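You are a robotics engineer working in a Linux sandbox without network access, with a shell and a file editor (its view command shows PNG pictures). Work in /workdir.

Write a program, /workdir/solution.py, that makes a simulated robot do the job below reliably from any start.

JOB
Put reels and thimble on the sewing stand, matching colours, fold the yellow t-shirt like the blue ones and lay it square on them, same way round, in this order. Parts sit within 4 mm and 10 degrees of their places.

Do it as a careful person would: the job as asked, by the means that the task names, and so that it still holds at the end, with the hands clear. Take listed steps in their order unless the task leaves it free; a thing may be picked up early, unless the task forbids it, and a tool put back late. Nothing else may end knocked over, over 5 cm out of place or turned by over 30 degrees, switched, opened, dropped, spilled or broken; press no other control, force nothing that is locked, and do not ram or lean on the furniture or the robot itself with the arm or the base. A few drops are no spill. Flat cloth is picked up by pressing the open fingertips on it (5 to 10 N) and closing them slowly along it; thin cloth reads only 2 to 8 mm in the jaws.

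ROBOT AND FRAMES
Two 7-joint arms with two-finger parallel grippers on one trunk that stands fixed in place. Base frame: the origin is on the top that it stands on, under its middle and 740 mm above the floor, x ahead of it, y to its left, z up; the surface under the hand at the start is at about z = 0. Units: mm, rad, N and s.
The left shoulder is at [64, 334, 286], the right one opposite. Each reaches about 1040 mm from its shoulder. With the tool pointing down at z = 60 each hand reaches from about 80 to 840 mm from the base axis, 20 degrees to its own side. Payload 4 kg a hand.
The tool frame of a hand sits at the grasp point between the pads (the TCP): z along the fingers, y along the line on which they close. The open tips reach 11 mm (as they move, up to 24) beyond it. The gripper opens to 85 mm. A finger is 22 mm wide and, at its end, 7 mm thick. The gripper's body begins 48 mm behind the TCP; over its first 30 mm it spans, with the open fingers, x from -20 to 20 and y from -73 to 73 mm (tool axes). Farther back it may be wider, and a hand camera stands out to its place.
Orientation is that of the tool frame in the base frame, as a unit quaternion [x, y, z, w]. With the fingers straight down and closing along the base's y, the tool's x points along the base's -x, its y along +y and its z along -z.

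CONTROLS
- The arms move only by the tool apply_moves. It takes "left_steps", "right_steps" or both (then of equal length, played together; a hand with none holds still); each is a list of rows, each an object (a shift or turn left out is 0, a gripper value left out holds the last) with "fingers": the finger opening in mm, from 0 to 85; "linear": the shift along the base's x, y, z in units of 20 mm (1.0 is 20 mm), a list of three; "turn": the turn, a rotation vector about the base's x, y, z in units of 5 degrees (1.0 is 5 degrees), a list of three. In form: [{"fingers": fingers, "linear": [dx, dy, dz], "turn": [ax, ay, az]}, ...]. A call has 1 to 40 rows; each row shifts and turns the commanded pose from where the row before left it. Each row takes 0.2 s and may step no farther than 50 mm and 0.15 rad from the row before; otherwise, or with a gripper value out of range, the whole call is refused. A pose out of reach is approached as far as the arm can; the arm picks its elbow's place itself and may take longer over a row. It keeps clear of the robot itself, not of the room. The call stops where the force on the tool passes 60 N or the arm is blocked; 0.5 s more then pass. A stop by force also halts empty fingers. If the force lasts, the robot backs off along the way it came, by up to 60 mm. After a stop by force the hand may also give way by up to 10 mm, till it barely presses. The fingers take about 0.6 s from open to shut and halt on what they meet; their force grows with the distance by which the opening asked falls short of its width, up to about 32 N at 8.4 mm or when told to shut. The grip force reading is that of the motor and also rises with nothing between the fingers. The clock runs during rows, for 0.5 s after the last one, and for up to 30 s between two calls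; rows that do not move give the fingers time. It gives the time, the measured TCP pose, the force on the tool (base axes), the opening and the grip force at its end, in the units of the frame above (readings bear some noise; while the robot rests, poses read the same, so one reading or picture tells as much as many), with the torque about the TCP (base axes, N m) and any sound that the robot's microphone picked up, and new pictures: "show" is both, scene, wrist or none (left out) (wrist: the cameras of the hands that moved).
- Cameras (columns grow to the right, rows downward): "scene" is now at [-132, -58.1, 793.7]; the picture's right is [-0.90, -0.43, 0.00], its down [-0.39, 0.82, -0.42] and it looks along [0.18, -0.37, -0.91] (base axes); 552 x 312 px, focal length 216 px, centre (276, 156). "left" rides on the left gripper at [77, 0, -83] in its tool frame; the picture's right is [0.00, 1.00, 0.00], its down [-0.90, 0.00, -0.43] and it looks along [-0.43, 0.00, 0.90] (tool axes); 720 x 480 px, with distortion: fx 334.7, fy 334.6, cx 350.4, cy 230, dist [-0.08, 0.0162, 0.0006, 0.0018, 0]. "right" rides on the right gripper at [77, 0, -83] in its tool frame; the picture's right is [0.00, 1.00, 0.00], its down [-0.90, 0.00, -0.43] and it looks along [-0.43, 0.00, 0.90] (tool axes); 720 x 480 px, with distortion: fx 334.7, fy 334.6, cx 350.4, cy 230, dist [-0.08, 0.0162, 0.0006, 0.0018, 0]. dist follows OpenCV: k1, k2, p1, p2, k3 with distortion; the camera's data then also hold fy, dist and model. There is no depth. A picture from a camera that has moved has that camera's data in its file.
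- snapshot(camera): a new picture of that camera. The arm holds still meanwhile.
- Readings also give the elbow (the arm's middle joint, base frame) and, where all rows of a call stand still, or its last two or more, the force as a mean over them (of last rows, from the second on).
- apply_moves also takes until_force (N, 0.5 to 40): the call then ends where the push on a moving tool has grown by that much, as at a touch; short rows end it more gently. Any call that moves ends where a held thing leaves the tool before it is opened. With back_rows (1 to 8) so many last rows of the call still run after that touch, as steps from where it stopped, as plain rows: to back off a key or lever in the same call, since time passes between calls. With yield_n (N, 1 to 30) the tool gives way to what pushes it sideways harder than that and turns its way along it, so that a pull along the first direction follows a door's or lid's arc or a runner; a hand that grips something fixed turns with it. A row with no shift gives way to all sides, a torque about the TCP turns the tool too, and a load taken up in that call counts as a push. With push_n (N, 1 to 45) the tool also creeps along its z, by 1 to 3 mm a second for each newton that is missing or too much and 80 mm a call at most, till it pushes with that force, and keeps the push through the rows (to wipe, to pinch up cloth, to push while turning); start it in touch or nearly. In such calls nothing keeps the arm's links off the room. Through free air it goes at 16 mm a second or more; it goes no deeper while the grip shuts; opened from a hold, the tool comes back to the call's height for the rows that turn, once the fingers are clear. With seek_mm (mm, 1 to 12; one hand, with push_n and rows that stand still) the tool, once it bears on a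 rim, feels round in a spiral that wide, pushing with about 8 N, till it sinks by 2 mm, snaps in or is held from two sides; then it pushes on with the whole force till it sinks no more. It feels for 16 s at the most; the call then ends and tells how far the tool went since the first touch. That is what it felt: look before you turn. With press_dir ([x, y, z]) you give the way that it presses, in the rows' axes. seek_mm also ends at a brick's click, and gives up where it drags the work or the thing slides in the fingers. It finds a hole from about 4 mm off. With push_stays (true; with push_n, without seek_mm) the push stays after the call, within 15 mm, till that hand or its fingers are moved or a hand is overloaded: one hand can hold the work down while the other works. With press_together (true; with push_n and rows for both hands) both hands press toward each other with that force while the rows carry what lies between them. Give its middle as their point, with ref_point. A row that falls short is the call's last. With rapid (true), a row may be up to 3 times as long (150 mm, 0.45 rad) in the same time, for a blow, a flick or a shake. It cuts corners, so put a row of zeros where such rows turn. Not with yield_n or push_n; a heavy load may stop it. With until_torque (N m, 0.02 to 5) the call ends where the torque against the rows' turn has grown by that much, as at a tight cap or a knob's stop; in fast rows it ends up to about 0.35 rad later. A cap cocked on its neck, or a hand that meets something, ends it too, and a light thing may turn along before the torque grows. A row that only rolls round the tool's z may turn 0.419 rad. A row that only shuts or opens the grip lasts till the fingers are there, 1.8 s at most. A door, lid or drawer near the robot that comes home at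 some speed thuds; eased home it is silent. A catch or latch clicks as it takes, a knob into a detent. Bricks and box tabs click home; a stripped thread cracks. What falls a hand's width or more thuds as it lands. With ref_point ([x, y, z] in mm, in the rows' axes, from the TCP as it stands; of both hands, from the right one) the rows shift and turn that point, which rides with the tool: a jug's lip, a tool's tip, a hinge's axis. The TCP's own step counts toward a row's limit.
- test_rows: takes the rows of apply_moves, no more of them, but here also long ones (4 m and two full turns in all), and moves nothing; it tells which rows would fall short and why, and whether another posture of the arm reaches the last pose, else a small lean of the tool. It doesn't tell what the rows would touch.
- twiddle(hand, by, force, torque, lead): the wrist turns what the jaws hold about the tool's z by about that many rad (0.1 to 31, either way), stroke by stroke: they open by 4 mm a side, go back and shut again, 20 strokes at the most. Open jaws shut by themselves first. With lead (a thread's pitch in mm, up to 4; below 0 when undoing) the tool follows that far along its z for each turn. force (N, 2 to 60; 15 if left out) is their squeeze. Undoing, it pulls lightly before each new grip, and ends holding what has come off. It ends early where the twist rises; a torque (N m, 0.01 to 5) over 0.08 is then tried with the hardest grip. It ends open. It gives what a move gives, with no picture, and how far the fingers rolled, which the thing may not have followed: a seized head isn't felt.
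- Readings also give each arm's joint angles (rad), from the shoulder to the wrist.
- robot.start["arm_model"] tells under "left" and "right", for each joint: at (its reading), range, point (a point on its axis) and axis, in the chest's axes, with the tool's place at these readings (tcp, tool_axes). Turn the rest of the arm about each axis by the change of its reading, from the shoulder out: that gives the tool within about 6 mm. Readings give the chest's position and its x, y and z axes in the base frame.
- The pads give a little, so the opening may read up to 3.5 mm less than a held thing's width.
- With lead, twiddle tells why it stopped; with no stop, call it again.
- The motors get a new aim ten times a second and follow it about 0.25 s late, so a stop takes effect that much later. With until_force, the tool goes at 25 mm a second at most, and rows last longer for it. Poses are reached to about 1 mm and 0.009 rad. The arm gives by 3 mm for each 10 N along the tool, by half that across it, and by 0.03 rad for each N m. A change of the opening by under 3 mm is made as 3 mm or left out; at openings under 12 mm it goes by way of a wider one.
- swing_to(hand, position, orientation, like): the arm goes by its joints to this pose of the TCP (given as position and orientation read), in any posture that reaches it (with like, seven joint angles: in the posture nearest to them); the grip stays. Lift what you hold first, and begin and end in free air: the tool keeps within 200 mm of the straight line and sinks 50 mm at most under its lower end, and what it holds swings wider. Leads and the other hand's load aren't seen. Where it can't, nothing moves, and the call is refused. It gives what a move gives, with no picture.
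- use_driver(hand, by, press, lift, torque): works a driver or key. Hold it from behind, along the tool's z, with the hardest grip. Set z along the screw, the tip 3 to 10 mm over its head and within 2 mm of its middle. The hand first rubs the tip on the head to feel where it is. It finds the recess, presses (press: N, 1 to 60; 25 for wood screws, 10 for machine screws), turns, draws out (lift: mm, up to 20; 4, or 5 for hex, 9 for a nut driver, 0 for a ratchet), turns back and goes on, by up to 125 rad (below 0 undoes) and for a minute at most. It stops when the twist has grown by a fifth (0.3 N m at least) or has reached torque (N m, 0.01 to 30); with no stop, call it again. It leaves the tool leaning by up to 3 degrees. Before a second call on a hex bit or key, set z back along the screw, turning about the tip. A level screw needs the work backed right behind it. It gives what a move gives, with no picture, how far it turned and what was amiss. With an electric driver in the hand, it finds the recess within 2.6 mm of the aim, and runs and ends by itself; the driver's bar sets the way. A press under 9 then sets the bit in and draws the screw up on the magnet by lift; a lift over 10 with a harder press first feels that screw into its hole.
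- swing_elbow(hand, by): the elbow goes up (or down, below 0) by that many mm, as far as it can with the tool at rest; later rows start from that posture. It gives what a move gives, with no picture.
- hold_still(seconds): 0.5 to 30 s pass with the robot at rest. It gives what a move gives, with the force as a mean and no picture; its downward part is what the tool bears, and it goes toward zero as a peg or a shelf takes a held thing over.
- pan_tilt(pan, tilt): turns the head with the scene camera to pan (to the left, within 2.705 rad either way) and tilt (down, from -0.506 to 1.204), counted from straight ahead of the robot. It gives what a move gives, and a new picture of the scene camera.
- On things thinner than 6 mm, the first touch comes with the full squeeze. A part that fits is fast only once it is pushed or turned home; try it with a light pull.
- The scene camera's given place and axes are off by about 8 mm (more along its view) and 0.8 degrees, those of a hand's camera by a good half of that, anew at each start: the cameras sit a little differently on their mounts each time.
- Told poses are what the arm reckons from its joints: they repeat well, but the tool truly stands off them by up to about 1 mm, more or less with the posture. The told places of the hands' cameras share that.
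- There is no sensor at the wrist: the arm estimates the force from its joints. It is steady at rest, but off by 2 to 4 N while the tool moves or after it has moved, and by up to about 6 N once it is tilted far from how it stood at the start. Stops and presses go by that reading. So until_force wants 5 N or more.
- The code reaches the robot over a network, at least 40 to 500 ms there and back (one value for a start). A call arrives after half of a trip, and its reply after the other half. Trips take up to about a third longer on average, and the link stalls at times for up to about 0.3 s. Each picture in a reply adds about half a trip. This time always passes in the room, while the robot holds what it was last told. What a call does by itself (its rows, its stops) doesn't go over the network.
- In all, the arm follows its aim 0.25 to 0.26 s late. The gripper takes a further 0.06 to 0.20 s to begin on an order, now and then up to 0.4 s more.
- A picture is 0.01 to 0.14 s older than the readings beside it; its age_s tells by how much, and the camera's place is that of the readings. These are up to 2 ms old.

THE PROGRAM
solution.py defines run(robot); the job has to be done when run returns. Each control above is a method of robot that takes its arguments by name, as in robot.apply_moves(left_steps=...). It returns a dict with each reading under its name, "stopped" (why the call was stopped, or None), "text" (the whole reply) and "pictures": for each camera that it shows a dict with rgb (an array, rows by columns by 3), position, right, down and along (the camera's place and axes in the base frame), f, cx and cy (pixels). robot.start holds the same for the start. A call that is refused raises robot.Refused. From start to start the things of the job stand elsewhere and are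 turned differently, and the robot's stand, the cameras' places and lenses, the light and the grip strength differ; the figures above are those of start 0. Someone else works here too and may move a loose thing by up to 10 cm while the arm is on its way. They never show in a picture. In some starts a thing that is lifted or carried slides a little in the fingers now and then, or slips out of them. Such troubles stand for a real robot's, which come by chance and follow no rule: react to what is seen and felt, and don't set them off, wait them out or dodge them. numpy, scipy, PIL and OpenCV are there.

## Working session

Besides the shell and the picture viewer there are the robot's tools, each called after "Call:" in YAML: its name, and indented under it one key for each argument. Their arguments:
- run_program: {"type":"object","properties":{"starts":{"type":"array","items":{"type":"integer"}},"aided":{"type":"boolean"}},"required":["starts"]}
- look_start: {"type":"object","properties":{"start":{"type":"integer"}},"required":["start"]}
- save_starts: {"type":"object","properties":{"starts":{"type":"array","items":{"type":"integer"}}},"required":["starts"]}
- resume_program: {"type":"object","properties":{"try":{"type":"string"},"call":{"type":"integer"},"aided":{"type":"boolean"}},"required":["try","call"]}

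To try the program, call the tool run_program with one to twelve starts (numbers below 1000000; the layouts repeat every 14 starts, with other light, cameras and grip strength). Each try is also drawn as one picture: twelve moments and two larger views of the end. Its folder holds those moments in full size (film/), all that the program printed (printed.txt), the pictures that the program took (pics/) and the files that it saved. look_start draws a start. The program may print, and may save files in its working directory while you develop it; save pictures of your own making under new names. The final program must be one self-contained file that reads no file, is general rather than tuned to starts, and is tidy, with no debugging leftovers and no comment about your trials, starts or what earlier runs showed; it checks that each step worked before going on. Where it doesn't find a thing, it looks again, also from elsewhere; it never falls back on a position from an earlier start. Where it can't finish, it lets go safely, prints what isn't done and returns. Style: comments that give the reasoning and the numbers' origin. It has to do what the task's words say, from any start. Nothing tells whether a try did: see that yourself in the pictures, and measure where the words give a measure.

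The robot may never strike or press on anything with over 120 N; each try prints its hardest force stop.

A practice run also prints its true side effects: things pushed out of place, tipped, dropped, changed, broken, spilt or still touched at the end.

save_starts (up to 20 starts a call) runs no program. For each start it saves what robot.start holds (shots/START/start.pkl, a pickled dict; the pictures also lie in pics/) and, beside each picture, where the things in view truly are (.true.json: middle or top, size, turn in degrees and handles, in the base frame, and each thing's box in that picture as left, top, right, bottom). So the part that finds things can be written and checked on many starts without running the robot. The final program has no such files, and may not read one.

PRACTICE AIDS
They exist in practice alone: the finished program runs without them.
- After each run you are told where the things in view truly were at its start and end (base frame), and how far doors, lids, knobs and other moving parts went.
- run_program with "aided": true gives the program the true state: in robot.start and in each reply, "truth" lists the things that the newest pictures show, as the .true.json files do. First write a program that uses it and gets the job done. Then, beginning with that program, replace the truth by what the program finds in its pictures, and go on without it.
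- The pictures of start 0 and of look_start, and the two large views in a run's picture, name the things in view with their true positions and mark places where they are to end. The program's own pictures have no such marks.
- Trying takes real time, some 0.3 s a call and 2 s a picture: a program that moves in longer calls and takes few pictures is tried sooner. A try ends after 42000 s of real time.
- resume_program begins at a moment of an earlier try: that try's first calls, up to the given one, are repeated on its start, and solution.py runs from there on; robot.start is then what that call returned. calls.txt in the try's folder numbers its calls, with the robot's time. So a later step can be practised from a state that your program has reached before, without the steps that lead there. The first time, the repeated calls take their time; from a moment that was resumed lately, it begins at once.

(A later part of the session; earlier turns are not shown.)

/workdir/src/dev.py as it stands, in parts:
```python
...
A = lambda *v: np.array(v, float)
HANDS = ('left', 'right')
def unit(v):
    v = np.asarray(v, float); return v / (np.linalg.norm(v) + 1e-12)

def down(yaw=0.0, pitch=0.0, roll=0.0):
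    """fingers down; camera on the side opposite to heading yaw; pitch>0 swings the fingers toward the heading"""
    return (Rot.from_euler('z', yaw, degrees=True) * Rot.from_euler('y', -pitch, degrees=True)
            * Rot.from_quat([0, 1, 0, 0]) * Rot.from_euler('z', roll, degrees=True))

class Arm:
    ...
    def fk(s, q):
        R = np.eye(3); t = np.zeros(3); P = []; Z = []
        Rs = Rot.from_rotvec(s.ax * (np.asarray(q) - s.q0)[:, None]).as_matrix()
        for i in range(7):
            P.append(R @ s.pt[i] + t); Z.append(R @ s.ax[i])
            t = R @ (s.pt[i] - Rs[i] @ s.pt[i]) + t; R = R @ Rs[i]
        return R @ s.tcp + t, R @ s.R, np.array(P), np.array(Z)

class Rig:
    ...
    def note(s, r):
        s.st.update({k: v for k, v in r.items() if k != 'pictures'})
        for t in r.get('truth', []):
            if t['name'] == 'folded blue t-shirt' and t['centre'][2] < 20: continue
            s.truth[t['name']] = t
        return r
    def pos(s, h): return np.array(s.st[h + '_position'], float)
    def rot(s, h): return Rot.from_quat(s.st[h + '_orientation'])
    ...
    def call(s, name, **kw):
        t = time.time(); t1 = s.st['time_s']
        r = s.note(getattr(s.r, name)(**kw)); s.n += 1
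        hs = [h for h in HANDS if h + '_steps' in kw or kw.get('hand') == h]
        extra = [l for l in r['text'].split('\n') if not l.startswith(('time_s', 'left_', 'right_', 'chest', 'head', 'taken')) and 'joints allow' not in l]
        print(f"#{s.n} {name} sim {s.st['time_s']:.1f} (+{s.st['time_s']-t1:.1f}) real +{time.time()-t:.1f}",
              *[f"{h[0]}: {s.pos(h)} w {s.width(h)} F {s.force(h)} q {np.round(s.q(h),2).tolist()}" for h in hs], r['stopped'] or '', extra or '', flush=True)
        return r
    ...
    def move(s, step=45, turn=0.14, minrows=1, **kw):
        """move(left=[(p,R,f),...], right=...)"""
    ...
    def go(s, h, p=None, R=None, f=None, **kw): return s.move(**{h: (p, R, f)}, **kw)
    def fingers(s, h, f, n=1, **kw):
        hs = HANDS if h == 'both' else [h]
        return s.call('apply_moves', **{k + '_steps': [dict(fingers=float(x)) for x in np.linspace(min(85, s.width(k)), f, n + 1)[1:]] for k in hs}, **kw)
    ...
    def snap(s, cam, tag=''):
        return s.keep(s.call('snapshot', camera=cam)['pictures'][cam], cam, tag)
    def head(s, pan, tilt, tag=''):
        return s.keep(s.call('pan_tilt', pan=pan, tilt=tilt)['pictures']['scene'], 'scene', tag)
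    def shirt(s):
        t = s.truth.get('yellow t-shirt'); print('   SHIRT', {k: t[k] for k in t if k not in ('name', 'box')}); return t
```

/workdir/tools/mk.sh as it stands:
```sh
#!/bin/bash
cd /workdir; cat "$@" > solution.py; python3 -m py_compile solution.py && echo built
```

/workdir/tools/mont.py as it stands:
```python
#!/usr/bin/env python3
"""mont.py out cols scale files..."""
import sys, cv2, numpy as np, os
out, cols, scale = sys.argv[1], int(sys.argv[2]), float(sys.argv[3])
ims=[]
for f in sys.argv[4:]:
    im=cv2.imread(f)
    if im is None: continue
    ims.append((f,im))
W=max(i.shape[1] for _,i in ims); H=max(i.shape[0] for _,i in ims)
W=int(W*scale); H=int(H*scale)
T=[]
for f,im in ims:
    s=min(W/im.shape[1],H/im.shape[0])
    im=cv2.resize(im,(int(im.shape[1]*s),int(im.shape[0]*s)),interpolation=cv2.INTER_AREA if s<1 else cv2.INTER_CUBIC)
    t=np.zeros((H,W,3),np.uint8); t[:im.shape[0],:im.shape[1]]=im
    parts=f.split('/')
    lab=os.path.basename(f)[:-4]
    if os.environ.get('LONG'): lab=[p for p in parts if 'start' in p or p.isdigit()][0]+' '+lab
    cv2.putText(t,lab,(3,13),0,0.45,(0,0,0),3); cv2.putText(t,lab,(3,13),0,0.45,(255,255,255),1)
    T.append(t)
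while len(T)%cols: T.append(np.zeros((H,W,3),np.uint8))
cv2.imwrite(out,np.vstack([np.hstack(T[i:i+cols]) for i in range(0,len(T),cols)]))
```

View /workdir/pics/m.png

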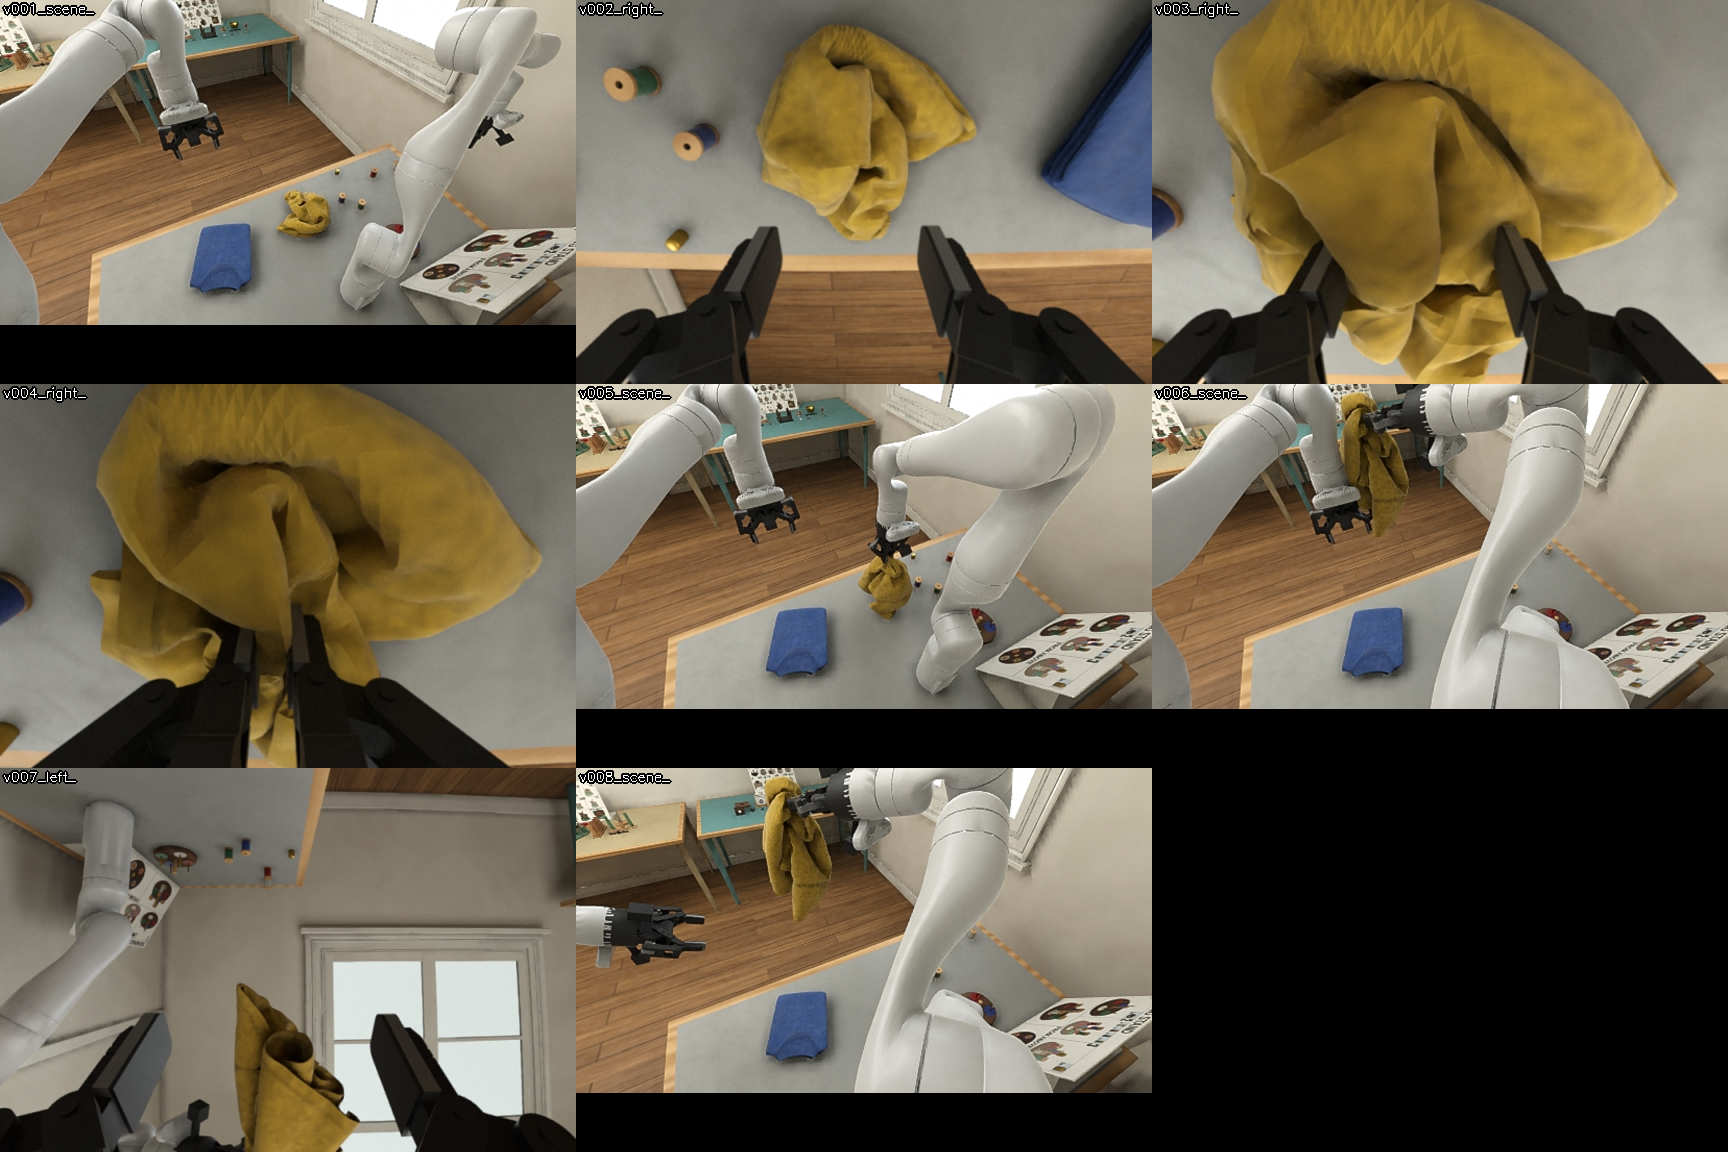

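```bash
cd /workdir && cat > /tmp/a.py <<'EOF'
exec(open('/workdir/src/dev.py').read())
np.set_printoptions(precision=2)
for s in (0,7):
  d=pickle.load(open(f'shots/{s}/start.pkl','rb'))
  for h in HANDS:
    a=Arm(d['arm_model'][h],np.array(d['chest position']))
    p,R,P,Z=a.fk(np.zeros(7))
    print(h,p,R.T.round(2).tolist()); print(np.hstack([P,Z]))
# top-down mosaics of the start pictures
def proj(c,P):
    D=P-np.array(c['position']); x=D@np.array(c['right']);y=D@np.array(c['down']);z=D@np.array(c['along'])
    ok=z>1; z=np.where(ok,z,1); x=x/z;y=y/z
    if 'dist' in c:
        k1,k2,p1,p2,k3=c['dist']; r=x*x+y*y; f=1+k1*r+k2*r*r
        x,y=x*f+2*p1*x*y+p2*(r+2*x*x),y*f+p1*(r+2*y*y)+2*p2*x*y
    return np.where(ok,x*c['f']+c['cx'],-9),y*c.get('fy',c['f'])+c['cy']
T=[]
for s in range(14):
    d=pickle.load(open(f'shots/{s}/start.pkl','rb'))
    X,Y=np.meshgrid(np.arange(800,-500,-4.),np.arange(1000,-1000,-4.),indexing='ij')
    P=np.stack([X,Y,0*X],-1); c=d['pictures']['scene']
    u,v=proj(c,P); im=cv2.remap(c['rgb'],u.astype('f4'),v.astype('f4'),cv2.INTER_LINEAR)
    for x in range(-400,801,200): cv2.line(im,(0,(800-x)//4),(500,(800-x)//4),(0,255,255) if x==0 else (90,90,90),1)
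    for y in range(-800,801,200): cv2.line(im,((1000-y)//4,0),((1000-y)//4,400),(0,255,255) if y==0 else (90,90,90),1)
    cv2.putText(im,str(s),(5,25),0,1,(255,255,0),2); T.append(im)
    print(s,c['f'],d['pictures']['left']['f'],d['pictures']['right']['f'],d['pictures']['left']['dist'])
T.append(T[0]*0)
cv2.imwrite('pics/m.png',np.vstack([np.hstack(T[i*3:i*3+3]) for i in range(5)])[...,::-1])
EOF
python3 /tmp/a.py
```

```text
left [  59.9   328.51 1330.42] [[-1.0, 0.0, 0.0], [-0.0, -1.0, 0.0], [0.0, 0.0, 1.0]]
[[  59.9   329.9   157.4     0.      0.     -1.  ]
 [  59.91  335.28  285.7     0.      1.      0.  ]
 [  59.9   341.6   496.09   -0.     -0.      1.  ]
 [  59.86  335.23  706.52    0.      1.      0.  ]
 [  59.9   328.93  914.9     0.     -0.      1.  ]
 [  59.9   328.74 1020.92    0.      1.     -0.  ]
 [  59.91  328.57 1188.42    0.      0.      1.  ]]
right [  59.8  -328.73 1330.47] [[-1.0, 0.0, -0.0], [-0.0, -1.0, -0.0], [-0.0, -0.0, 1.0]]
[[  59.9  -330.1   157.4     0.      0.      1.  ]
 [  59.84 -335.51  285.7     0.      1.      0.  ]
 [  59.86 -341.87  496.09   -0.      0.     -1.  ]
 [  59.83 -335.52  706.54    0.      1.      0.  ]
 [  59.88 -329.11  914.99    0.      0.     -1.  ]
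 [  59.81 -328.91 1020.97    0.      1.      0.  ]
 [  59.83 -328.77 1188.47    0.      0.     -1.  ]]
left [  60.03  328.64 1330.4 ] [[-1.0, -0.0, -0.0], [0.0, -1.0, 0.0], [-0.0, 0.0, 1.0]]
[[  60.    330.    157.5     0.      0.     -1.  ]
 [  59.98  335.36  285.8    -0.      1.      0.  ]
 [  59.97  341.76  496.18    0.      0.      1.  ]
 [  60.01  335.37  706.59   -0.      1.     -0.  ]
 [  60.03  328.94  915.02    0.     -0.      1.  ]
 [  60.01  328.77 1020.9    -0.      1.      0.  ]
 [  59.97  328.68 1188.4    -0.      0.      1.  ]]
right [  60.05 -328.59 1330.49] [[-1.0, 0.0, 0.0], [-0.0, -1.0, -0.0], [0.0, -0.0, 1.0]]
[[  60.   -330.    157.5     0.      0.      1.  ]
 [  60.   -335.42  285.8    -0.      1.      0.  ]
 [  60.02 -341.78  496.21   -0.     -0.     -1.  ]
 [  59.99 -335.34  706.6     0.      1.      0.  ]
 [  60.03 -329.01  915.06   -0.      0.     -1.  ]
 [  60.   -328.82 1020.99    0.      1.      0.  ]
 [  60.02 -328.63 1188.39   -0.      0.     -1.  ]]
0 216.2 334.7 334.7 [-0.08  0.02  0.    0.    0.  ]
1 235.9 334.7 334.7 [-0.08  0.02  0.    0.    0.  ]
2 188.2 334.7 334.7 [-0.08  0.02  0.    0.    0.  ]
3 219.1 334.7 334.7 [-0.08  0.02  0.    0.    0.  ]
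4 233.6 334.7 334.7 [-0.08  0.02  0.    0.    0.  ]
5 237.2 334.7 334.7 [-0.08  0.02  0.    0.    0.  ]
6 201.0 334.7 334.7 [-0.08  0.02  0.    0.    0.  ]
7 223.3 334.7 334.7 [-0.08  0.02  0.    0.    0.  ]
8 210.2 334.7 334.7 [-0.08  0.02  0.    0.    0.  ]
9 236.0 334.7 334.7 [-0.08  0.02  0.    0.    0.  ]
10 215.9 334.7 334.7 [-0.08  0.02  0.    0.    0.  ]
11 192.6 334.7 334.7 [-0.08  0.02  0.    0.    0.  ]
12 217.0 334.7 334.7 [-0.08  0.02  0.    0.    0.  ]
13 190.3 334.7 334.7 [-0.08  0.02  0.    0.    0.  ]
```

View /workdir/pics/m.png

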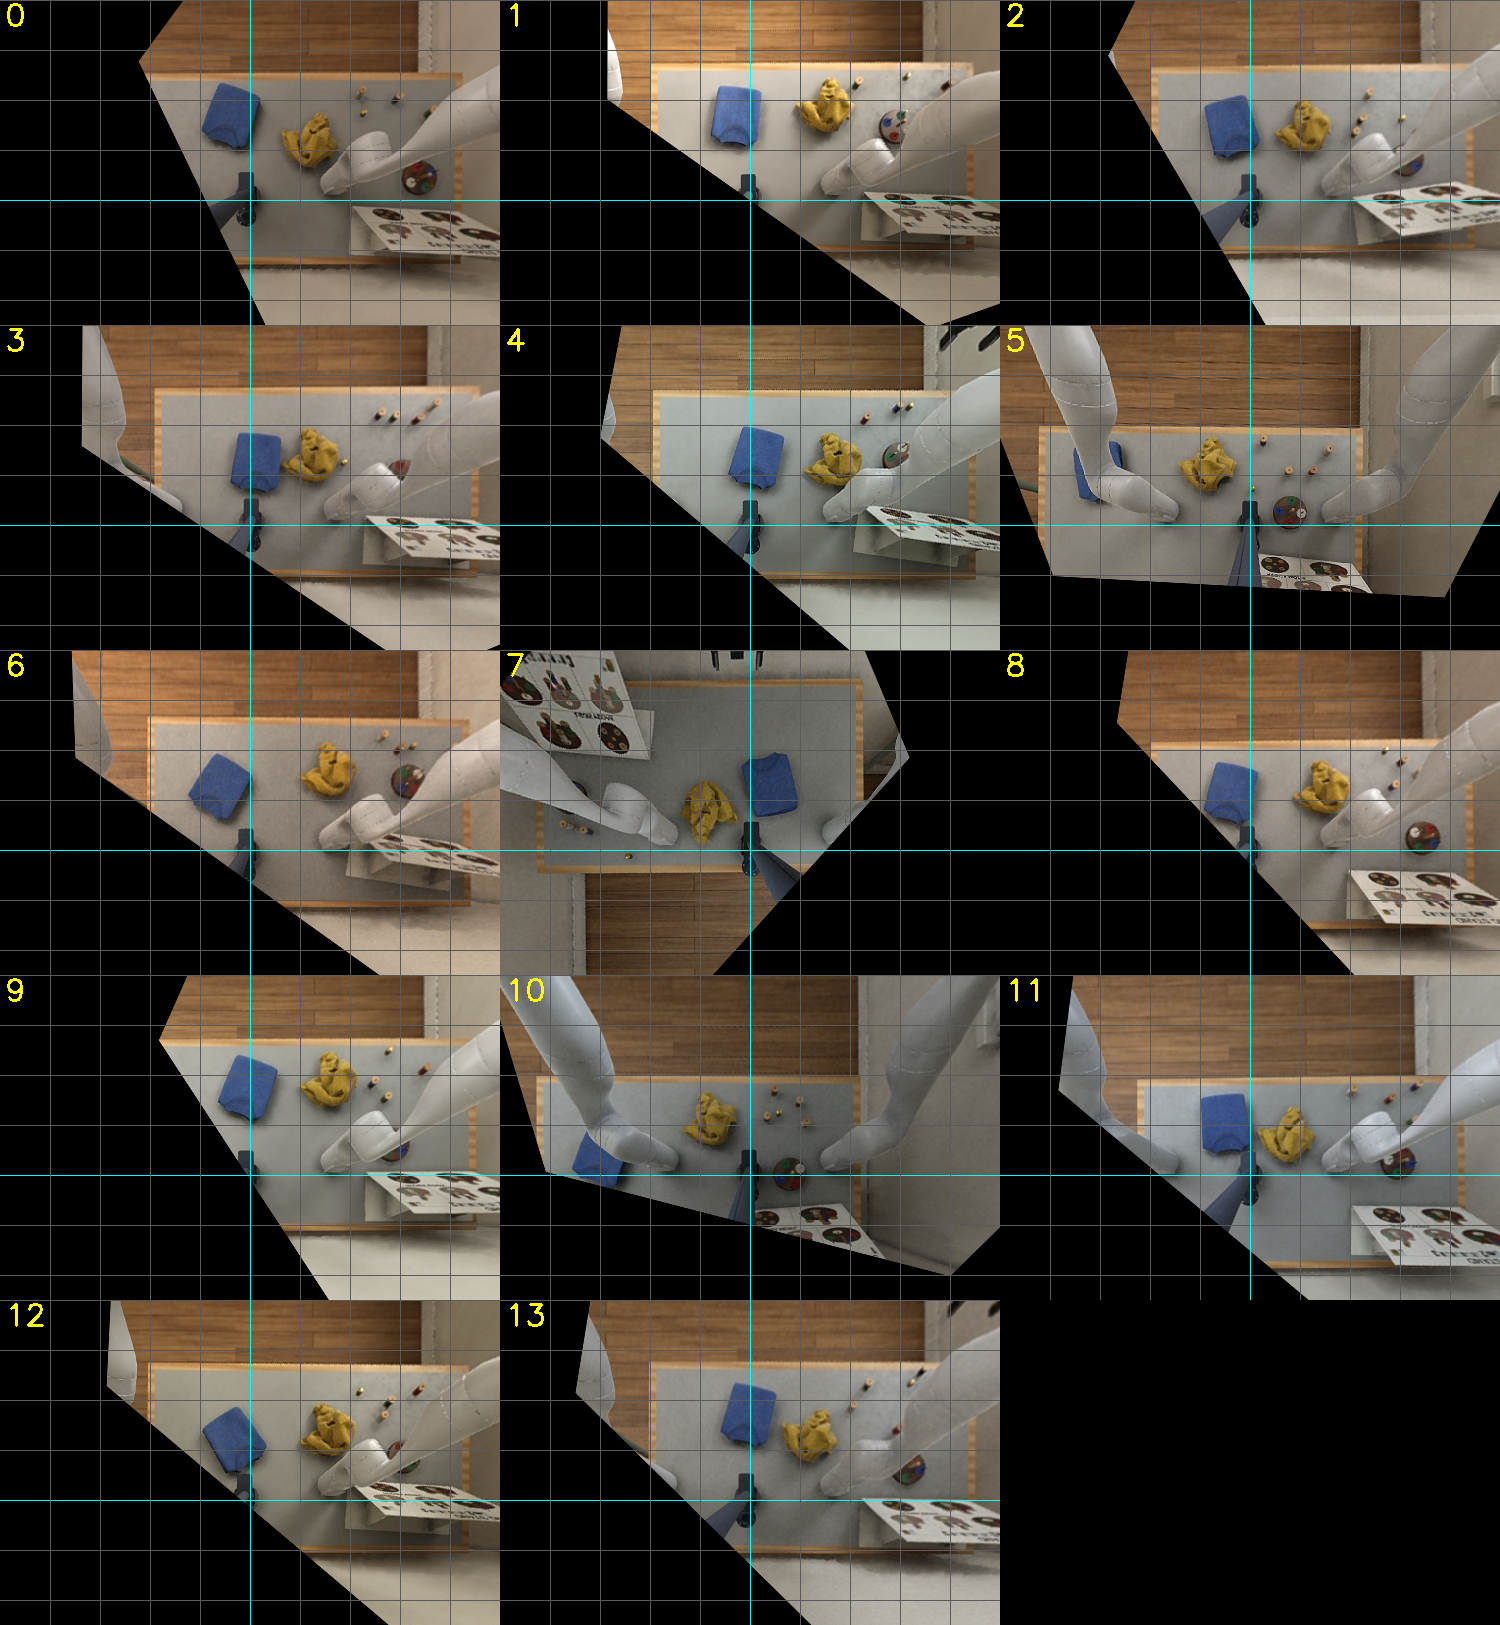

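```bash
cd /workdir && cat >> src/dev.py <<'EOF'

SH = {'left': A(60, 330, 285.7), 'right': A(60, -330, 285.7)}
SG = {'left': 1, 'right': -1}
OTHER = {'left': 'right', 'right': 'left'}
wrap = lambda a: (a + np.pi) % (2 * np.pi) - np.pi
def ik(h, p, R):
    M = R.as_matrix(); w = np.asarray(p, float) - 309.5 * M[:, 2] - SH[h]
    r = np.hypot(w[0], w[1]); d = np.linalg.norm(w); psi = np.arctan2(w[1], w[0]); a, b = 420.8, 314.4
    q4 = np.arccos(np.clip((d * d - a * a - b * b) / (2 * a * b), -1, 1))
    q2 = np.arctan2(r, w[2]) - np.arctan2(b * np.sin(q4), a + b * np.cos(q4))
    W = (Rot.from_euler('y', -q2 - q4) * Rot.from_euler('z', -psi) * R * Rot.from_euler('z', np.pi)).as_matrix()
    q5 = np.arctan2(W[1, 2], W[0, 2]); q6 = np.arccos(np.clip(W[2, 2], -1, 1)); q7 = np.arctan2(W[2, 1], -W[2, 0])
    if abs(q5) > 2.2: q5, q6, q7 = wrap(q5 + np.pi), -q6, wrap(q7 + np.pi)
    s = SG[h]
    return np.array([-s * psi, q2, 0, q4, s * q5, q6, s * q7]), d
def heading(h, p): return np.degrees(np.arctan2(p[1] - SH[h][1], p[0] - SH[h][0]))
def frame(z, x):
    z = unit(z); x = unit(np.asarray(x, float) - z * (z @ np.asarray(x, float)))
    return Rot.from_matrix(np.stack([x, np.cross(z, x), z], 1))
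def proj(c, P):
    D = np.asarray(P, float) - np.array(c['position']); x = D @ np.array(c['right']); y = D @ np.array(c['down']); z = D @ np.array(c['along'])
    ok = z > 1; z = np.where(ok, z, 1); x = x / z; y = y / z
    if 'dist' in c:
        k1, k2, p1, p2, k3 = c['dist']; r = x * x + y * y; f = 1 + k1 * r + k2 * r * r
        x, y = x * f + 2 * p1 * x * y + p2 * (r + 2 * x * x), y * f + p1 * (r + 2 * y * y) + 2 * p2 * x * y
    return np.stack([np.where(ok, x * c['f'] + c['cx'], -9), y * c.get('fy', c['f']) + c['cy']], -1)
def swing(g, h, p, R):
    q, d = ik(h, p, R); print('   ik', h, np.round(q, 2).tolist(), round(d))
    return g.swing(h, p, R, q)
EOF
cat > exp/e2.py <<'EOF'

def run(robot):
    g = Rig(robot)
    t = g.shirt(); c = np.array(t['centre']); tip = np.array(t['corners'][3]); u = unit((tip - c) * A(1, 1, 0))
    g.head(-0.1, 0.7)
    h, o = 'left', 'right'
    p = tip - 18 * u
    yaw = heading(h, p)
    swing(g, o, [300, -330, 200], down(60, 70, 180))
    swing(g, h, [p[0], p[1], 130], down(yaw, 10, 180))
    g.go(h, [p[0], p[1], 40], f=45)
    g.snap(h)
    g.go(h, [p[0], p[1], 10], step=5, until_force=6)
    g.fingers(h, 0, 1)
    g.snap(h)
    H = A(330, -120, 720)
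    g.move(**{h: [([p[0], p[1], 250],), (H, down(heading(h, H), 50, 180))]})
    g.snap('scene'); g.snap(o); g.shirt()
    g.call('apply_moves', **{h + '_steps': [dict(linear=[0, 0, s * 5]) for s in (-1, 1, -1, 1)]}, rapid=True)
    g.snap('scene'); g.snap(o); g.shirt()
EOF
tools/mk.sh src/dev.py exp/e2.py; (sleep 100; top -b -n1 | head -15 > /tmp/top.txt) > /dev/null 2>&1 &
```

```text
built
```

Call:
run_program:
  starts: [9,1,6,12]
  aided: true

```text
start 9: the program ran to its end; ended at 39 s after 14 calls; force stops 0; side effects: mended tee is still touched; picture: runs/005_start9/film.png
truly, at the start (base frame, mm): sewing stand middle [121.0, -562.0, 31.0], turned 94.0 degrees; green thread reel middle [297.0, -531.0, 19.0], turned 175.0 degrees; blue thread reel middle [355.0, -482.0, 19.0], turned 116.0 degrees; red thread reel middle [406.0, -682.0, 19.0], turned 169.0 degrees; white thread reel middle [397.0, -800.0, 19.0], turned 21.0 degrees; brass thimble middle [485.0, -548.0, 12.0], turned -42.0 degrees; yellow t-shirt middle [354.0, -326.0, 33.0], its own corners (two of the hem, then the upper outer ends) [[364.0, -392.0, 2.0], [376.0, -361.0, 1.0], [321.0, -260.0, 1.0], [397.0, -398.0, 1.0]], the middle of its top edge [329.0, -377.0, 31.0], 21% lying open; leaflet middle [-82.0, -668.0, 133.0], turned 90.0 degrees; folded blue t-shirt middle [330.0, -2.0, 31.0], turned 69.0 degrees; folded blue t-shirt middle [336.0, 1.0, 10.0], turned 66.0 degrees
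truly, at the end (base frame, mm): sewing stand middle [121.0, -562.0, 31.0], turned 94.0 degrees; green thread reel middle [297.0, -531.0, 19.0], turned 175.0 degrees; white thread reel middle [397.0, -800.0, 19.0], turned 21.0 degrees; yellow t-shirt middle [347.0, -153.0, 521.0], its own corners (two of the hem, then the upper outer ends) [[347.0, -175.0, 331.0], [413.0, -117.0, 504.0], [399.0, -107.0, 653.0], [352.0, -201.0, 316.0]], the middle of its top edge [310.0, -126.0, 483.0], 11% lying open; folded blue t-shirt middle [330.0, -2.0, 31.0], turned 69.0 degrees; folded blue t-shirt middle [336.0, 1.0, 10.0], turned 66.0 degrees
.0, -392.0, 2.0], [376.0, -361.0, 1.0], [321.0, -260.0, 1.0], [397.0, -398.0, 1.0]], 'lies_open': 0.21, 'neck': [329.0, -377.0, 31.0]}
#1 pan_tilt sim 1.8 (+1.8) real +1.5  
   ik right [-1.21, 0.65, 0.0, 2.45, -0.87, 1.25, 3.11] 270
#2 swing_to sim 16.6 (+14.8) real +8.6 r: [ 300.  -330.   200.5] w 85.2 F [ 2.4 -0.4  0.2] q [-1.32, 0.66, -0.14, 2.44, -0.85, 1.18, 3.05]  
   ik left [1.07, 0.77, 0.0, 1.31, 0.0, 0.89, -0.0] 586
#3 swing_to sim 24.5 (+7.9) real +4.7 l: [ 355.7 -215.3  129.7] w 85.2 F [1.2 1.5 1.4] q [1.07, 0.77, -0.01, 1.32, 0.01, 0.88, -0.0]  
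#4 apply_moves sim 25.8 (+1.3) real +4.0 l: [ 355.9 -214.9   40.6] w 45.2 F [ 1.1  2.4 -0.1] q [1.06, 0.89, -0.01, 1.39, 0.01, 0.69, -0.01]  
#5 snapshot sim 25.8 (+0.0) real +2.4  
#6 apply_moves sim 28.1 (+2.3) real +17.4 l: [ 356.3 -215.1   26.7] w 45.6 F [0.5 0.5 2.5] q [1.06, 0.92, -0.01, 1.39, 0.01, 0.66, -0.0] stopped in row 5 (left hand): the force on the tool changed by as much as was asked; the commanded pose now lies on the row's line, as far along as the tool got ["stopped in row 5 (left hand): the force on the tool changed by as much as was asked; the commanded pose now lies on the row's line, as far along as the tool got"]
#7 apply_moves sim 29.6 (+1.5) real +17.2 l: [ 355.1 -215.5   28.7] w 2.4 F [0.2 0.4 3.6] q [1.07, 0.91, -0.01, 1.4, 0.02, 0.65, -0.01]  
#8 snapshot sim 29.6 (+0.0) real +4.4  
#9 apply_moves sim 34.0 (+4.4) real +39.5 l: [ 331.2 -119.9  717.1] w 2.0 F [-0.2  1.7  0.6] q [0.98, 0.15, -0.07, 0.66, 0.02, 1.47, -0.01]  
#10 snapshot sim 34.0 (+0.0) real +2.2  
#11 snapshot sim 34.0 (+0.0) real +3.7  
   SHIRT {'centre': [348.0, -155.0, 521.0], 'corners': [[276.0, -144.0, 459.0], [328.0, -229.0, 378.0], [427.0, -133.0, 506.0], [351.0, -83.0, 614.0]], 'top_z': 722.0, 'own_corners': [[353.0, -182.0, 332.0], [414.0, -116.0, 505.0], [399.0, -107.0, 655.0], [356.0, -209.0, 317.0]], 'lies_open': 0.11, 'neck': [313.0, -125.0, 483.0]}
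#12 apply_moves sim 38.2 (+4.2) real +23.2 l: [ 331.2 -119.8  717.1] w 2.0 F [ 1.   0.8 -1.4] q [1.02, 0.15, -0.01, 0.66, -0.0, 1.47, 0.0]  
#13 snapshot sim 38.2 (+0.0) real +2.0  
#14 snapshot sim 38.2 (+0.0) real +2.9  
   SHIRT {'centre': [347.0, -152.0, 521.0], 'corners': [[273.0, -132.0, 441.0], [318.0, -223.0, 385.0], [426.0, -133.0, 505.0], [360.0, -84.0, 485.0]], 'top_z': 722.0, 'own_corners': [[347.0, -174.0, 331.0], [412.0, -117.0, 504.0], [398.0, -107.0, 653.0], [352.0, -200.0, 315.0]], 'lies_open': 0.11, 'neck': [310.0, -125.0, 483.0]}

start 1: the program ran to its end; ended at 37 s after 14 calls; force stops 0; side effects: mended tee is still touched; picture: runs/005_start1/film.png
truly, at the start (base frame, mm): sewing stand middle [282.0, -581.0, 31.0], turned -64.0 degrees; green thread reel middle [447.0, -422.0, 19.0], turned 62.0 degrees; blue thread reel middle [315.0, -786.0, 19.0], turned 93.0 degrees; red thread reel middle [443.0, -778.0, 19.0], turned 87.0 degrees; white thread reel middle [356.0, -716.0, 19.0], turned -21.0 degrees; brass thimble middle [478.0, -621.0, 12.0], turned 67.0 degrees; yellow t-shirt middle [345.0, -308.0, 33.0], its own corners (two of the hem, then the upper outer ends) [[338.0, -374.0, 2.0], [358.0, -347.0, 1.0], [329.0, -235.0, 1.0], [368.0, -388.0, 1.0]], the middle of its top edge [308.0, -351.0, 30.0], 21% lying open; folded blue t-shirt middle [317.0, 47.0, 31.0], turned 82.0 degrees; leaflet middle [-80.0, -657.0, 133.0], turned 88.0 degrees; folded blue t-shirt middle [319.0, 61.0, 10.0], turned 80.0 degrees
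truly, at the end (base frame, mm): sewing stand middle [282.0, -581.0, 31.0], turned -64.0 degrees; green thread reel middle [447.0, -422.0, 19.0], turned 62.0 degrees; red thread reel middle [443.0, -778.0, 19.0], turned 87.0 degrees; yellow t-shirt middle [348.0, -153.0, 521.0], its own corners (two of the hem, then the upper outer ends) [[397.0, -193.0, 337.0], [429.0, -158.0, 518.0], [405.0, -142.0, 680.0], [299.0, -207.0, 314.0]], the middle of its top edge [379.0, -119.0, 473.0], 11% lying open; folded blue t-shirt middle [317.0, 47.0, 31.0], turned 82.0 degrees; folded blue t-shirt middle [319.0, 61.0, 10.0], turned 80.0 degrees
[[338.0, -374.0, 2.0], [358.0, -347.0, 1.0], [329.0, -235.0, 1.0], [368.0, -388.0, 1.0]], 'lies_open': 0.21, 'neck': [308.0, -351.0, 30.0]}
#1 pan_tilt sim 1.4 (+1.4) real +1.3  
   ik right [-1.21, 0.65, 0.0, 2.45, -0.87, 1.25, 3.11] 270
#2 swing_to sim 16.4 (+15.0) real +8.3 r: [ 299.5 -329.8  199.6] w 85.2 F [-2.2  1.2 -1.2] q [-1.31, 0.66, -0.12, 2.44, -0.85, 1.19, 3.05]  
   ik left [1.04, 0.76, 0.0, 1.32, -0.0, 0.88, -0.0] 583
#3 swing_to sim 24.3 (+7.9) real +4.5 l: [ 375.3 -201.5  130.3] w 85.2 F [-0.1  0.6 -1.3] q [1.03, 0.76, 0.0, 1.33, 0.0, 0.88, 0.0]  
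#4 apply_moves sim 25.5 (+1.2) real +3.2 l: [ 374.8 -200.9   39.7] w 45.2 F [-0.5  0.6 -0.8] q [1.03, 0.89, -0.01, 1.4, 0.0, 0.68, 0.0]  
#5 snapshot sim 25.5 (+0.0) real +1.5  
#6 apply_moves sim 27.2 (+1.7) real +15.2 l: [ 375.5 -202.5   28.3] w 45.6 F [-1.4 -0.1  1.7] q [1.02, 0.91, -0.01, 1.4, 0.0, 0.66, 0.0] stopped in row 5 (left hand): the force on the tool changed by as much as was asked; the commanded pose now lies on the row's line, as far along as the tool got ["stopped in row 5 (left hand): the force on the tool changed by as much as was asked; the commanded pose now lies on the row's line, as far along as the tool got"]
#7 apply_moves sim 28.6 (+1.4) real +13.4 l: [ 374.9 -203.1   30.4] w 2.4 F [-1.5  0.   4.6] q [1.03, 0.91, -0.01, 1.4, 0.01, 0.66, -0.0]  
#8 snapshot sim 28.6 (+0.0) real +1.4  
#9 apply_moves sim 32.8 (+4.2) real +33.1 l: [ 329.6 -117.8  716.5] w 2.4 F [-1.1  0.8 -2.5] q [0.97, 0.13, -0.08, 0.7, 0.02, 1.44, -0.0]  
#10 snapshot sim 32.8 (+0.0) real +1.4  
#11 snapshot sim 32.8 (+0.0) real +2.0  
   SHIRT {'centre': [347.0, -153.0, 521.0], 'corners': [[274.0, -129.0, 366.0], [342.0, -232.0, 377.0], [435.0, -169.0, 520.0], [365.0, -78.0, 439.0]], 'top_z': 723.0, 'own_corners': [[395.0, -200.0, 338.0], [430.0, -158.0, 519.0], [404.0, -145.0, 681.0], [289.0, -199.0, 314.0]], 'lies_open': 0.12, 'neck': [379.0, -118.0, 475.0]}
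#12 apply_moves sim 36.3 (+3.5) real +24.8 l: [ 330.4 -118.   716.4] w 2.4 F [-1.2  1.3 -2. ] q [1.01, 0.13, -0.01, 0.7, -0.0, 1.44, 0.0]  
#13 snapshot sim 36.3 (+0.0) real +1.2  
#14 snapshot sim 36.3 (+0.0) real +2.0  
   SHIRT {'centre': [348.0, -154.0, 521.0], 'corners': [[278.0, -130.0, 373.0], [310.0, -220.0, 320.0], [431.0, -181.0, 521.0], [362.0, -81.0, 437.0]], 'top_z': 723.0, 'own_corners': [[396.0, -195.0, 337.0], [428.0, -161.0, 518.0], [405.0, -143.0, 680.0], [299.0, -208.0, 314.0]], 'lies_open': 0.11, 'neck': [379.0, -119.0, 473.0]}

start 6: the program ran to its end; ended at 39 s after 14 calls; force stops 0; side effects: mended tee is still touched; picture: runs/005_start6/film.png
truly, at the start (base frame, mm): sewing stand middle [286.0, -639.0, 31.0], turned -7.0 degrees; green thread reel middle [304.0, -800.0, 19.0], turned 168.0 degrees; blue thread reel middle [405.0, -803.0, 19.0], turned 98.0 degrees; red thread reel middle [409.0, -597.0, 19.0], turned 83.0 degrees; white thread reel middle [456.0, -529.0, 19.0], turned -166.0 degrees; brass thimble middle [423.0, -656.0, 12.0], turned 15.0 degrees; yellow t-shirt middle [310.0, -330.0, 33.0], its own corners (two of the hem, then the upper outer ends) [[323.0, -395.0, 2.0], [333.0, -363.0, 1.0], [273.0, -265.0, 1.0], [356.0, -399.0, 1.0]], the middle of its top edge [287.0, -381.0, 30.0], 21% lying open; leaflet middle [-24.0, -612.0, 133.0], turned 81.0 degrees; folded blue t-shirt middle [247.0, 104.0, 31.0], turned 57.0 degrees; folded blue t-shirt middle [255.0, 106.0, 10.0], turned 55.0 degrees
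truly, at the end (base frame, mm): sewing stand middle [286.0, -639.0, 31.0], turned -7.0 degrees; blue thread reel middle [405.0, -803.0, 19.0], turned 98.0 degrees; yellow t-shirt middle [352.0, -146.0, 513.0], its own corners (two of the hem, then the upper outer ends) [[362.0, -148.0, 322.0], [396.0, -93.0, 495.0], [346.0, -88.0, 646.0], [412.0, -183.0, 310.0]], the middle of its top edge [304.0, -120.0, 471.0], 11% lying open
rners': [[323.0, -395.0, 2.0], [333.0, -363.0, 1.0], [273.0, -265.0, 1.0], [356.0, -399.0, 1.0]], 'lies_open': 0.21, 'neck': [287.0, -381.0, 30.0]}
#1 pan_tilt sim 1.5 (+1.5) real +1.3  
   ik right [-1.21, 0.65, 0.0, 2.45, -0.87, 1.25, 3.11] 270
#2 swing_to sim 16.4 (+14.9) real +8.5 r: [ 299.9 -330.   199.9] w 85.2 F [-1.2 -0.8 -0.7] q [-1.32, 0.66, -0.14, 2.44, -0.85, 1.18, 3.05]  
   ik left [1.15, 0.73, 0.0, 1.39, 0.0, 0.85, -0.0] 568
#3 swing_to sim 24.4 (+8.0) real +4.7 l: [ 307.2 -219.4  129.7] w 85.2 F [0.4 0.1 0.2] q [1.15, 0.73, 0.0, 1.39, 0.0, 0.85, 0.0]  
#4 apply_moves sim 25.7 (+1.3) real +3.8 l: [ 307.2 -218.    40.2] w 45.2 F [ 0.  -0.6 -0.3] q [1.14, 0.86, -0.0, 1.46, 0.0, 0.65, -0.0]  
#5 snapshot sim 25.7 (+0.0) real +2.2  
#6 apply_moves sim 28.0 (+2.3) real +15.5 l: [ 308.3 -219.4   27.2] w 45.6 F [ 0.2 -0.1  2.6] q [1.14, 0.88, -0.0, 1.46, 0.0, 0.62, -0.0] stopped in row 6 (left hand): the force on the tool changed by as much as was asked; the commanded pose now lies on the row's line, as far along as the tool got ["stopped in row 6 (left hand): the force on the tool changed by as much as was asked; the commanded pose now lies on the row's line, as far along as the tool got"]
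#7 apply_moves sim 29.4 (+1.4) real +14.1 l: [ 307.2 -220.4   29.1] w 2.0 F [0.6 0.3 4.5] q [1.14, 0.88, -0.01, 1.46, 0.0, 0.62, -0.0]  
#8 snapshot sim 29.4 (+0.0) real +4.6  
#9 apply_moves sim 33.8 (+4.4) real +35.5 l: [ 331.1 -117.9  716.3] w 2.0 F [ 0.9 -0.8 -1.5] q [1.0, 0.14, -0.03, 0.69, 0.0, 1.45, 0.01]  
#10 snapshot sim 33.8 (+0.0) real +1.9  
#11 snapshot sim 33.8 (+0.0) real +3.4  
   SHIRT {'centre': [352.0, -148.0, 514.0], 'corners': [[268.0, -147.0, 440.0], [347.0, -215.0, 364.0], [437.0, -125.0, 374.0], [326.0, -82.0, 614.0]], 'top_z': 721.0, 'own_corners': [[361.0, -150.0, 324.0], [396.0, -96.0, 495.0], [348.0, -88.0, 650.0], [412.0, -186.0, 312.0]], 'lies_open': 0.11, 'neck': [304.0, -121.0, 472.0]}
#12 apply_moves sim 37.8 (+4.0) real +25.0 l: [ 330.6 -118.3  717.2] w 2.0 F [ 1.4 -0.5 -0.8] q [1.06, 0.14, 0.05, 0.68, -0.03, 1.45, 0.02]  
#13 snapshot sim 37.8 (+0.0) real +2.7  
#14 snapshot sim 37.8 (+0.0) real +4.0  
   SHIRT {'centre': [352.0, -146.0, 513.0], 'corners': [[267.0, -146.0, 439.0], [348.0, -212.0, 362.0], [436.0, -121.0, 373.0], [323.0, -83.0, 613.0]], 'top_z': 720.0, 'own_corners': [[362.0, -148.0, 322.0], [396.0, -93.0, 495.0], [346.0, -88.0, 647.0], [413.0, -183.0, 310.0]], 'lies_open': 0.11, 'neck': [304.0, -120.0, 471.0]}

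start 12: the program ran to its end; ended at 39 s after 14 calls; force stops 0; side effects: mended tee is still touched; picture: runs/005_start12/film.png
truly, at the start (base frame, mm): sewing stand middle [170.0, -626.0, 31.0], turned 168.0 degrees; green thread reel middle [381.0, -561.0, 19.0], turned 84.0 degrees; blue thread reel middle [402.0, -806.0, 19.0], turned 110.0 degrees; red thread reel middle [430.0, -678.0, 19.0], turned 91.0 degrees; white thread reel middle [322.0, -534.0, 19.0], turned -66.0 degrees; brass thimble middle [426.0, -447.0, 12.0], turned -107.0 degrees; yellow t-shirt middle [256.0, -331.0, 33.0], its own corners (two of the hem, then the upper outer ends) [[281.0, -392.0, 2.0], [285.0, -359.0, 1.0], [208.0, -274.0, 1.0], [314.0, -390.0, 1.0]], the middle of its top edge [244.0, -386.0, 31.0], 21% lying open; leaflet middle [-32.0, -609.0, 133.0], turned 87.0 degrees; folded blue t-shirt middle [222.0, 43.0, 31.0], turned 123.0 degrees; folded blue t-shirt middle [219.0, 54.0, 10.0], turned 121.0 degrees
truly, at the end (base frame, mm): sewing stand middle [170.0, -626.0, 31.0], turned 168.0 degrees; blue thread reel middle [402.0, -806.0, 19.0], turned 110.0 degrees; brass thimble middle [426.0, -447.0, 12.0], turned -107.0 degrees; yellow t-shirt middle [351.0, -158.0, 532.0], its own corners (two of the hem, then the upper outer ends) [[395.0, -172.0, 342.0], [379.0, -89.0, 511.0], [350.0, -115.0, 685.0], [331.0, -214.0, 321.0]], the middle of its top edge [344.0, -127.0, 499.0], 11% lying open; folded blue t-shirt middle [222.0, 43.0, 31.0], turned 123.0 degrees; folded blue t-shirt middle [219.0, 54.0, 10.0], turned 121.0 degrees
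, -392.0, 2.0], [285.0, -359.0, 1.0], [208.0, -274.0, 1.0], [314.0, -390.0, 1.0]], 'lies_open': 0.21, 'neck': [244.0, -386.0, 31.0]}
#1 pan_tilt sim 1.6 (+1.6) real +1.2  
   ik right [-1.21, 0.65, 0.0, 2.45, -0.87, 1.25, 3.11] 270
#2 swing_to sim 16.4 (+14.8) real +8.6 r: [ 300.2 -330.2  200.1] w 85.1 F [-2.3 -2.5  3.4] q [-1.31, 0.66, -0.13, 2.44, -0.85, 1.19, 3.05]  
   ik left [1.27, 0.68, 0.0, 1.49, -0.0, 0.8, -0.0] 546
#3 swing_to sim 24.4 (+8.0) real +4.7 l: [ 232.2 -222.3  130.2] w 85.1 F [ 0.6 -2.3  0. ] q [1.28, 0.68, 0.02, 1.48, -0.02, 0.8, 0.02]  
#4 apply_moves sim 25.8 (+1.4) real +2.9 l: [ 231.3 -223.2   39.3] w 45.1 F [ 0.4 -1.9  0.6] q [1.27, 0.82, 0.01, 1.56, -0.01, 0.59, 0.01]  
#5 snapshot sim 25.8 (+0.0) real +2.6  
#6 apply_moves sim 28.0 (+2.2) real +13.5 l: [ 231.9 -223.1   24.3] w 45.5 F [-0.7 -2.9  2.7] q [1.27, 0.85, 0.01, 1.56, -0.01, 0.56, 0.02] stopped in row 6 (left hand): the force on the tool changed by as much as was asked; the commanded pose now lies on the row's line, as far along as the tool got ["stopped in row 6 (left hand): the force on the tool changed by as much as was asked; the commanded pose now lies on the row's line, as far along as the tool got"]
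#7 apply_moves sim 29.9 (+1.9) real +22.3 l: [ 232.  -223.2   26.2] w 4.4 F [-0.8 -2.5  5.7] q [1.27, 0.85, 0.0, 1.56, -0.01, 0.56, 0.02]  
#8 snapshot sim 29.9 (+0.0) real +4.5  
#9 apply_moves sim 34.3 (+4.4) real +45.2 l: [ 330.1 -119.2  716.8] w 4.0 F [ 2.9 -4.  -1. ] q [1.05, 0.14, 0.04, 0.68, -0.01, 1.46, 0.0]  
#10 snapshot sim 34.3 (+0.0) real +2.9  
#11 snapshot sim 34.3 (+0.0) real +4.8  
   SHIRT {'centre': [351.0, -160.0, 532.0], 'corners': [[275.0, -162.0, 425.0], [288.0, -216.0, 371.0], [434.0, -188.0, 395.0], [392.0, -89.0, 510.0]], 'top_z': 724.0, 'own_corners': [[393.0, -178.0, 343.0], [381.0, -89.0, 512.0], [349.0, -116.0, 684.0], [327.0, -218.0, 322.0]], 'lies_open': 0.12, 'neck': [346.0, -128.0, 500.0]}
#12 apply_moves sim 38.5 (+4.2) real +35.4 l: [ 330.6 -120.4  717.2] w 4.0 F [ 1.6 -3.1  0.4] q [1.1, 0.13, 0.11, 0.69, -0.04, 1.44, 0.02]  
#13 snapshot sim 38.5 (+0.0) real +2.9  
#14 snapshot sim 38.5 (+0.0) real +4.3  
   SHIRT {'centre': [351.0, -158.0, 532.0], 'corners': [[289.0, -133.0, 449.0], [291.0, -214.0, 369.0], [436.0, -181.0, 395.0], [391.0, -89.0, 509.0]], 'top_z': 725.0, 'own_corners': [[395.0, -171.0, 342.0], [379.0, -90.0, 511.0], [350.0, -115.0, 685.0], [331.0, -214.0, 321.0]], 'lies_open': 0.11, 'neck': [344.0, -127.0, 499.0]}
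```

```bash
cd /workdir/runs; cat /tmp/top.txt | head -12; ls -l --time-style=full-iso 005_*/solution.py 005_*/printed.txt | awk '{print $7,$9}'; ../tools/mont.py /workdir/pics/m.png 3 0.8 005_start9/v00[2367]*.png 005_start1/v00[67]*png 005_start6/v007*png 005_start12/v00[37]*png
```

```text
top - 08:22:56 up 15 min,  0 users,  load average: 0.00, 0.00, 0.00
Tasks: 95 total, 1 running, 94 sleep, 0 d-sleep, 0 stopped, 0 zombie
%Cpu(s):  0.0 us,  2.4 sy,  0.0 ni, 97.6 id,  0.0 wa,  0.0 hi,  0.0 si,  0.0 st 
MiB Mem :   3984.7 total,   3563.9 free,    468.5 used,    149.6 buff/cache     
MiB Swap:      0.0 total,      0.0 free,      0.0 used.   3516.2 avail Mem 

  PID USER      PR  NI    VIRT    RES    SHR S  %CPU  %MEM     TIME+ COMMAND
    1 root      10 -10   69496  16188   9968 S   0.0   0.4   0:02.92 process_a+
    2 root      20   0       0      0      0 S   0.0   0.0   0:00.00 kthreadd
    3 root      20   0       0      0      0 S   0.0   0.0   0:00.00 pool_work+
    4 root       0 -20       0      0      0 I   0.0   0.0   0:00.00 kworker/R+
    5 root       0 -20       0      0      0 I   0.0   0.0   0:00.00 kworker/R+
08:23:22.498736121 005_start1/printed.txt
08:21:28.626658238 005_start1/solution.py
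08:24:04.526060996 005_start12/printed.txt
08:21:28.053368794 005_start12/solution.py
08:23:36.703441427 005_start6/printed.txt
08:21:28.741674530 005_start6/solution.py
08:23:42.639099922 005_start9/printed.txt
08:21:28.264571809 005_start9/solution.py
```

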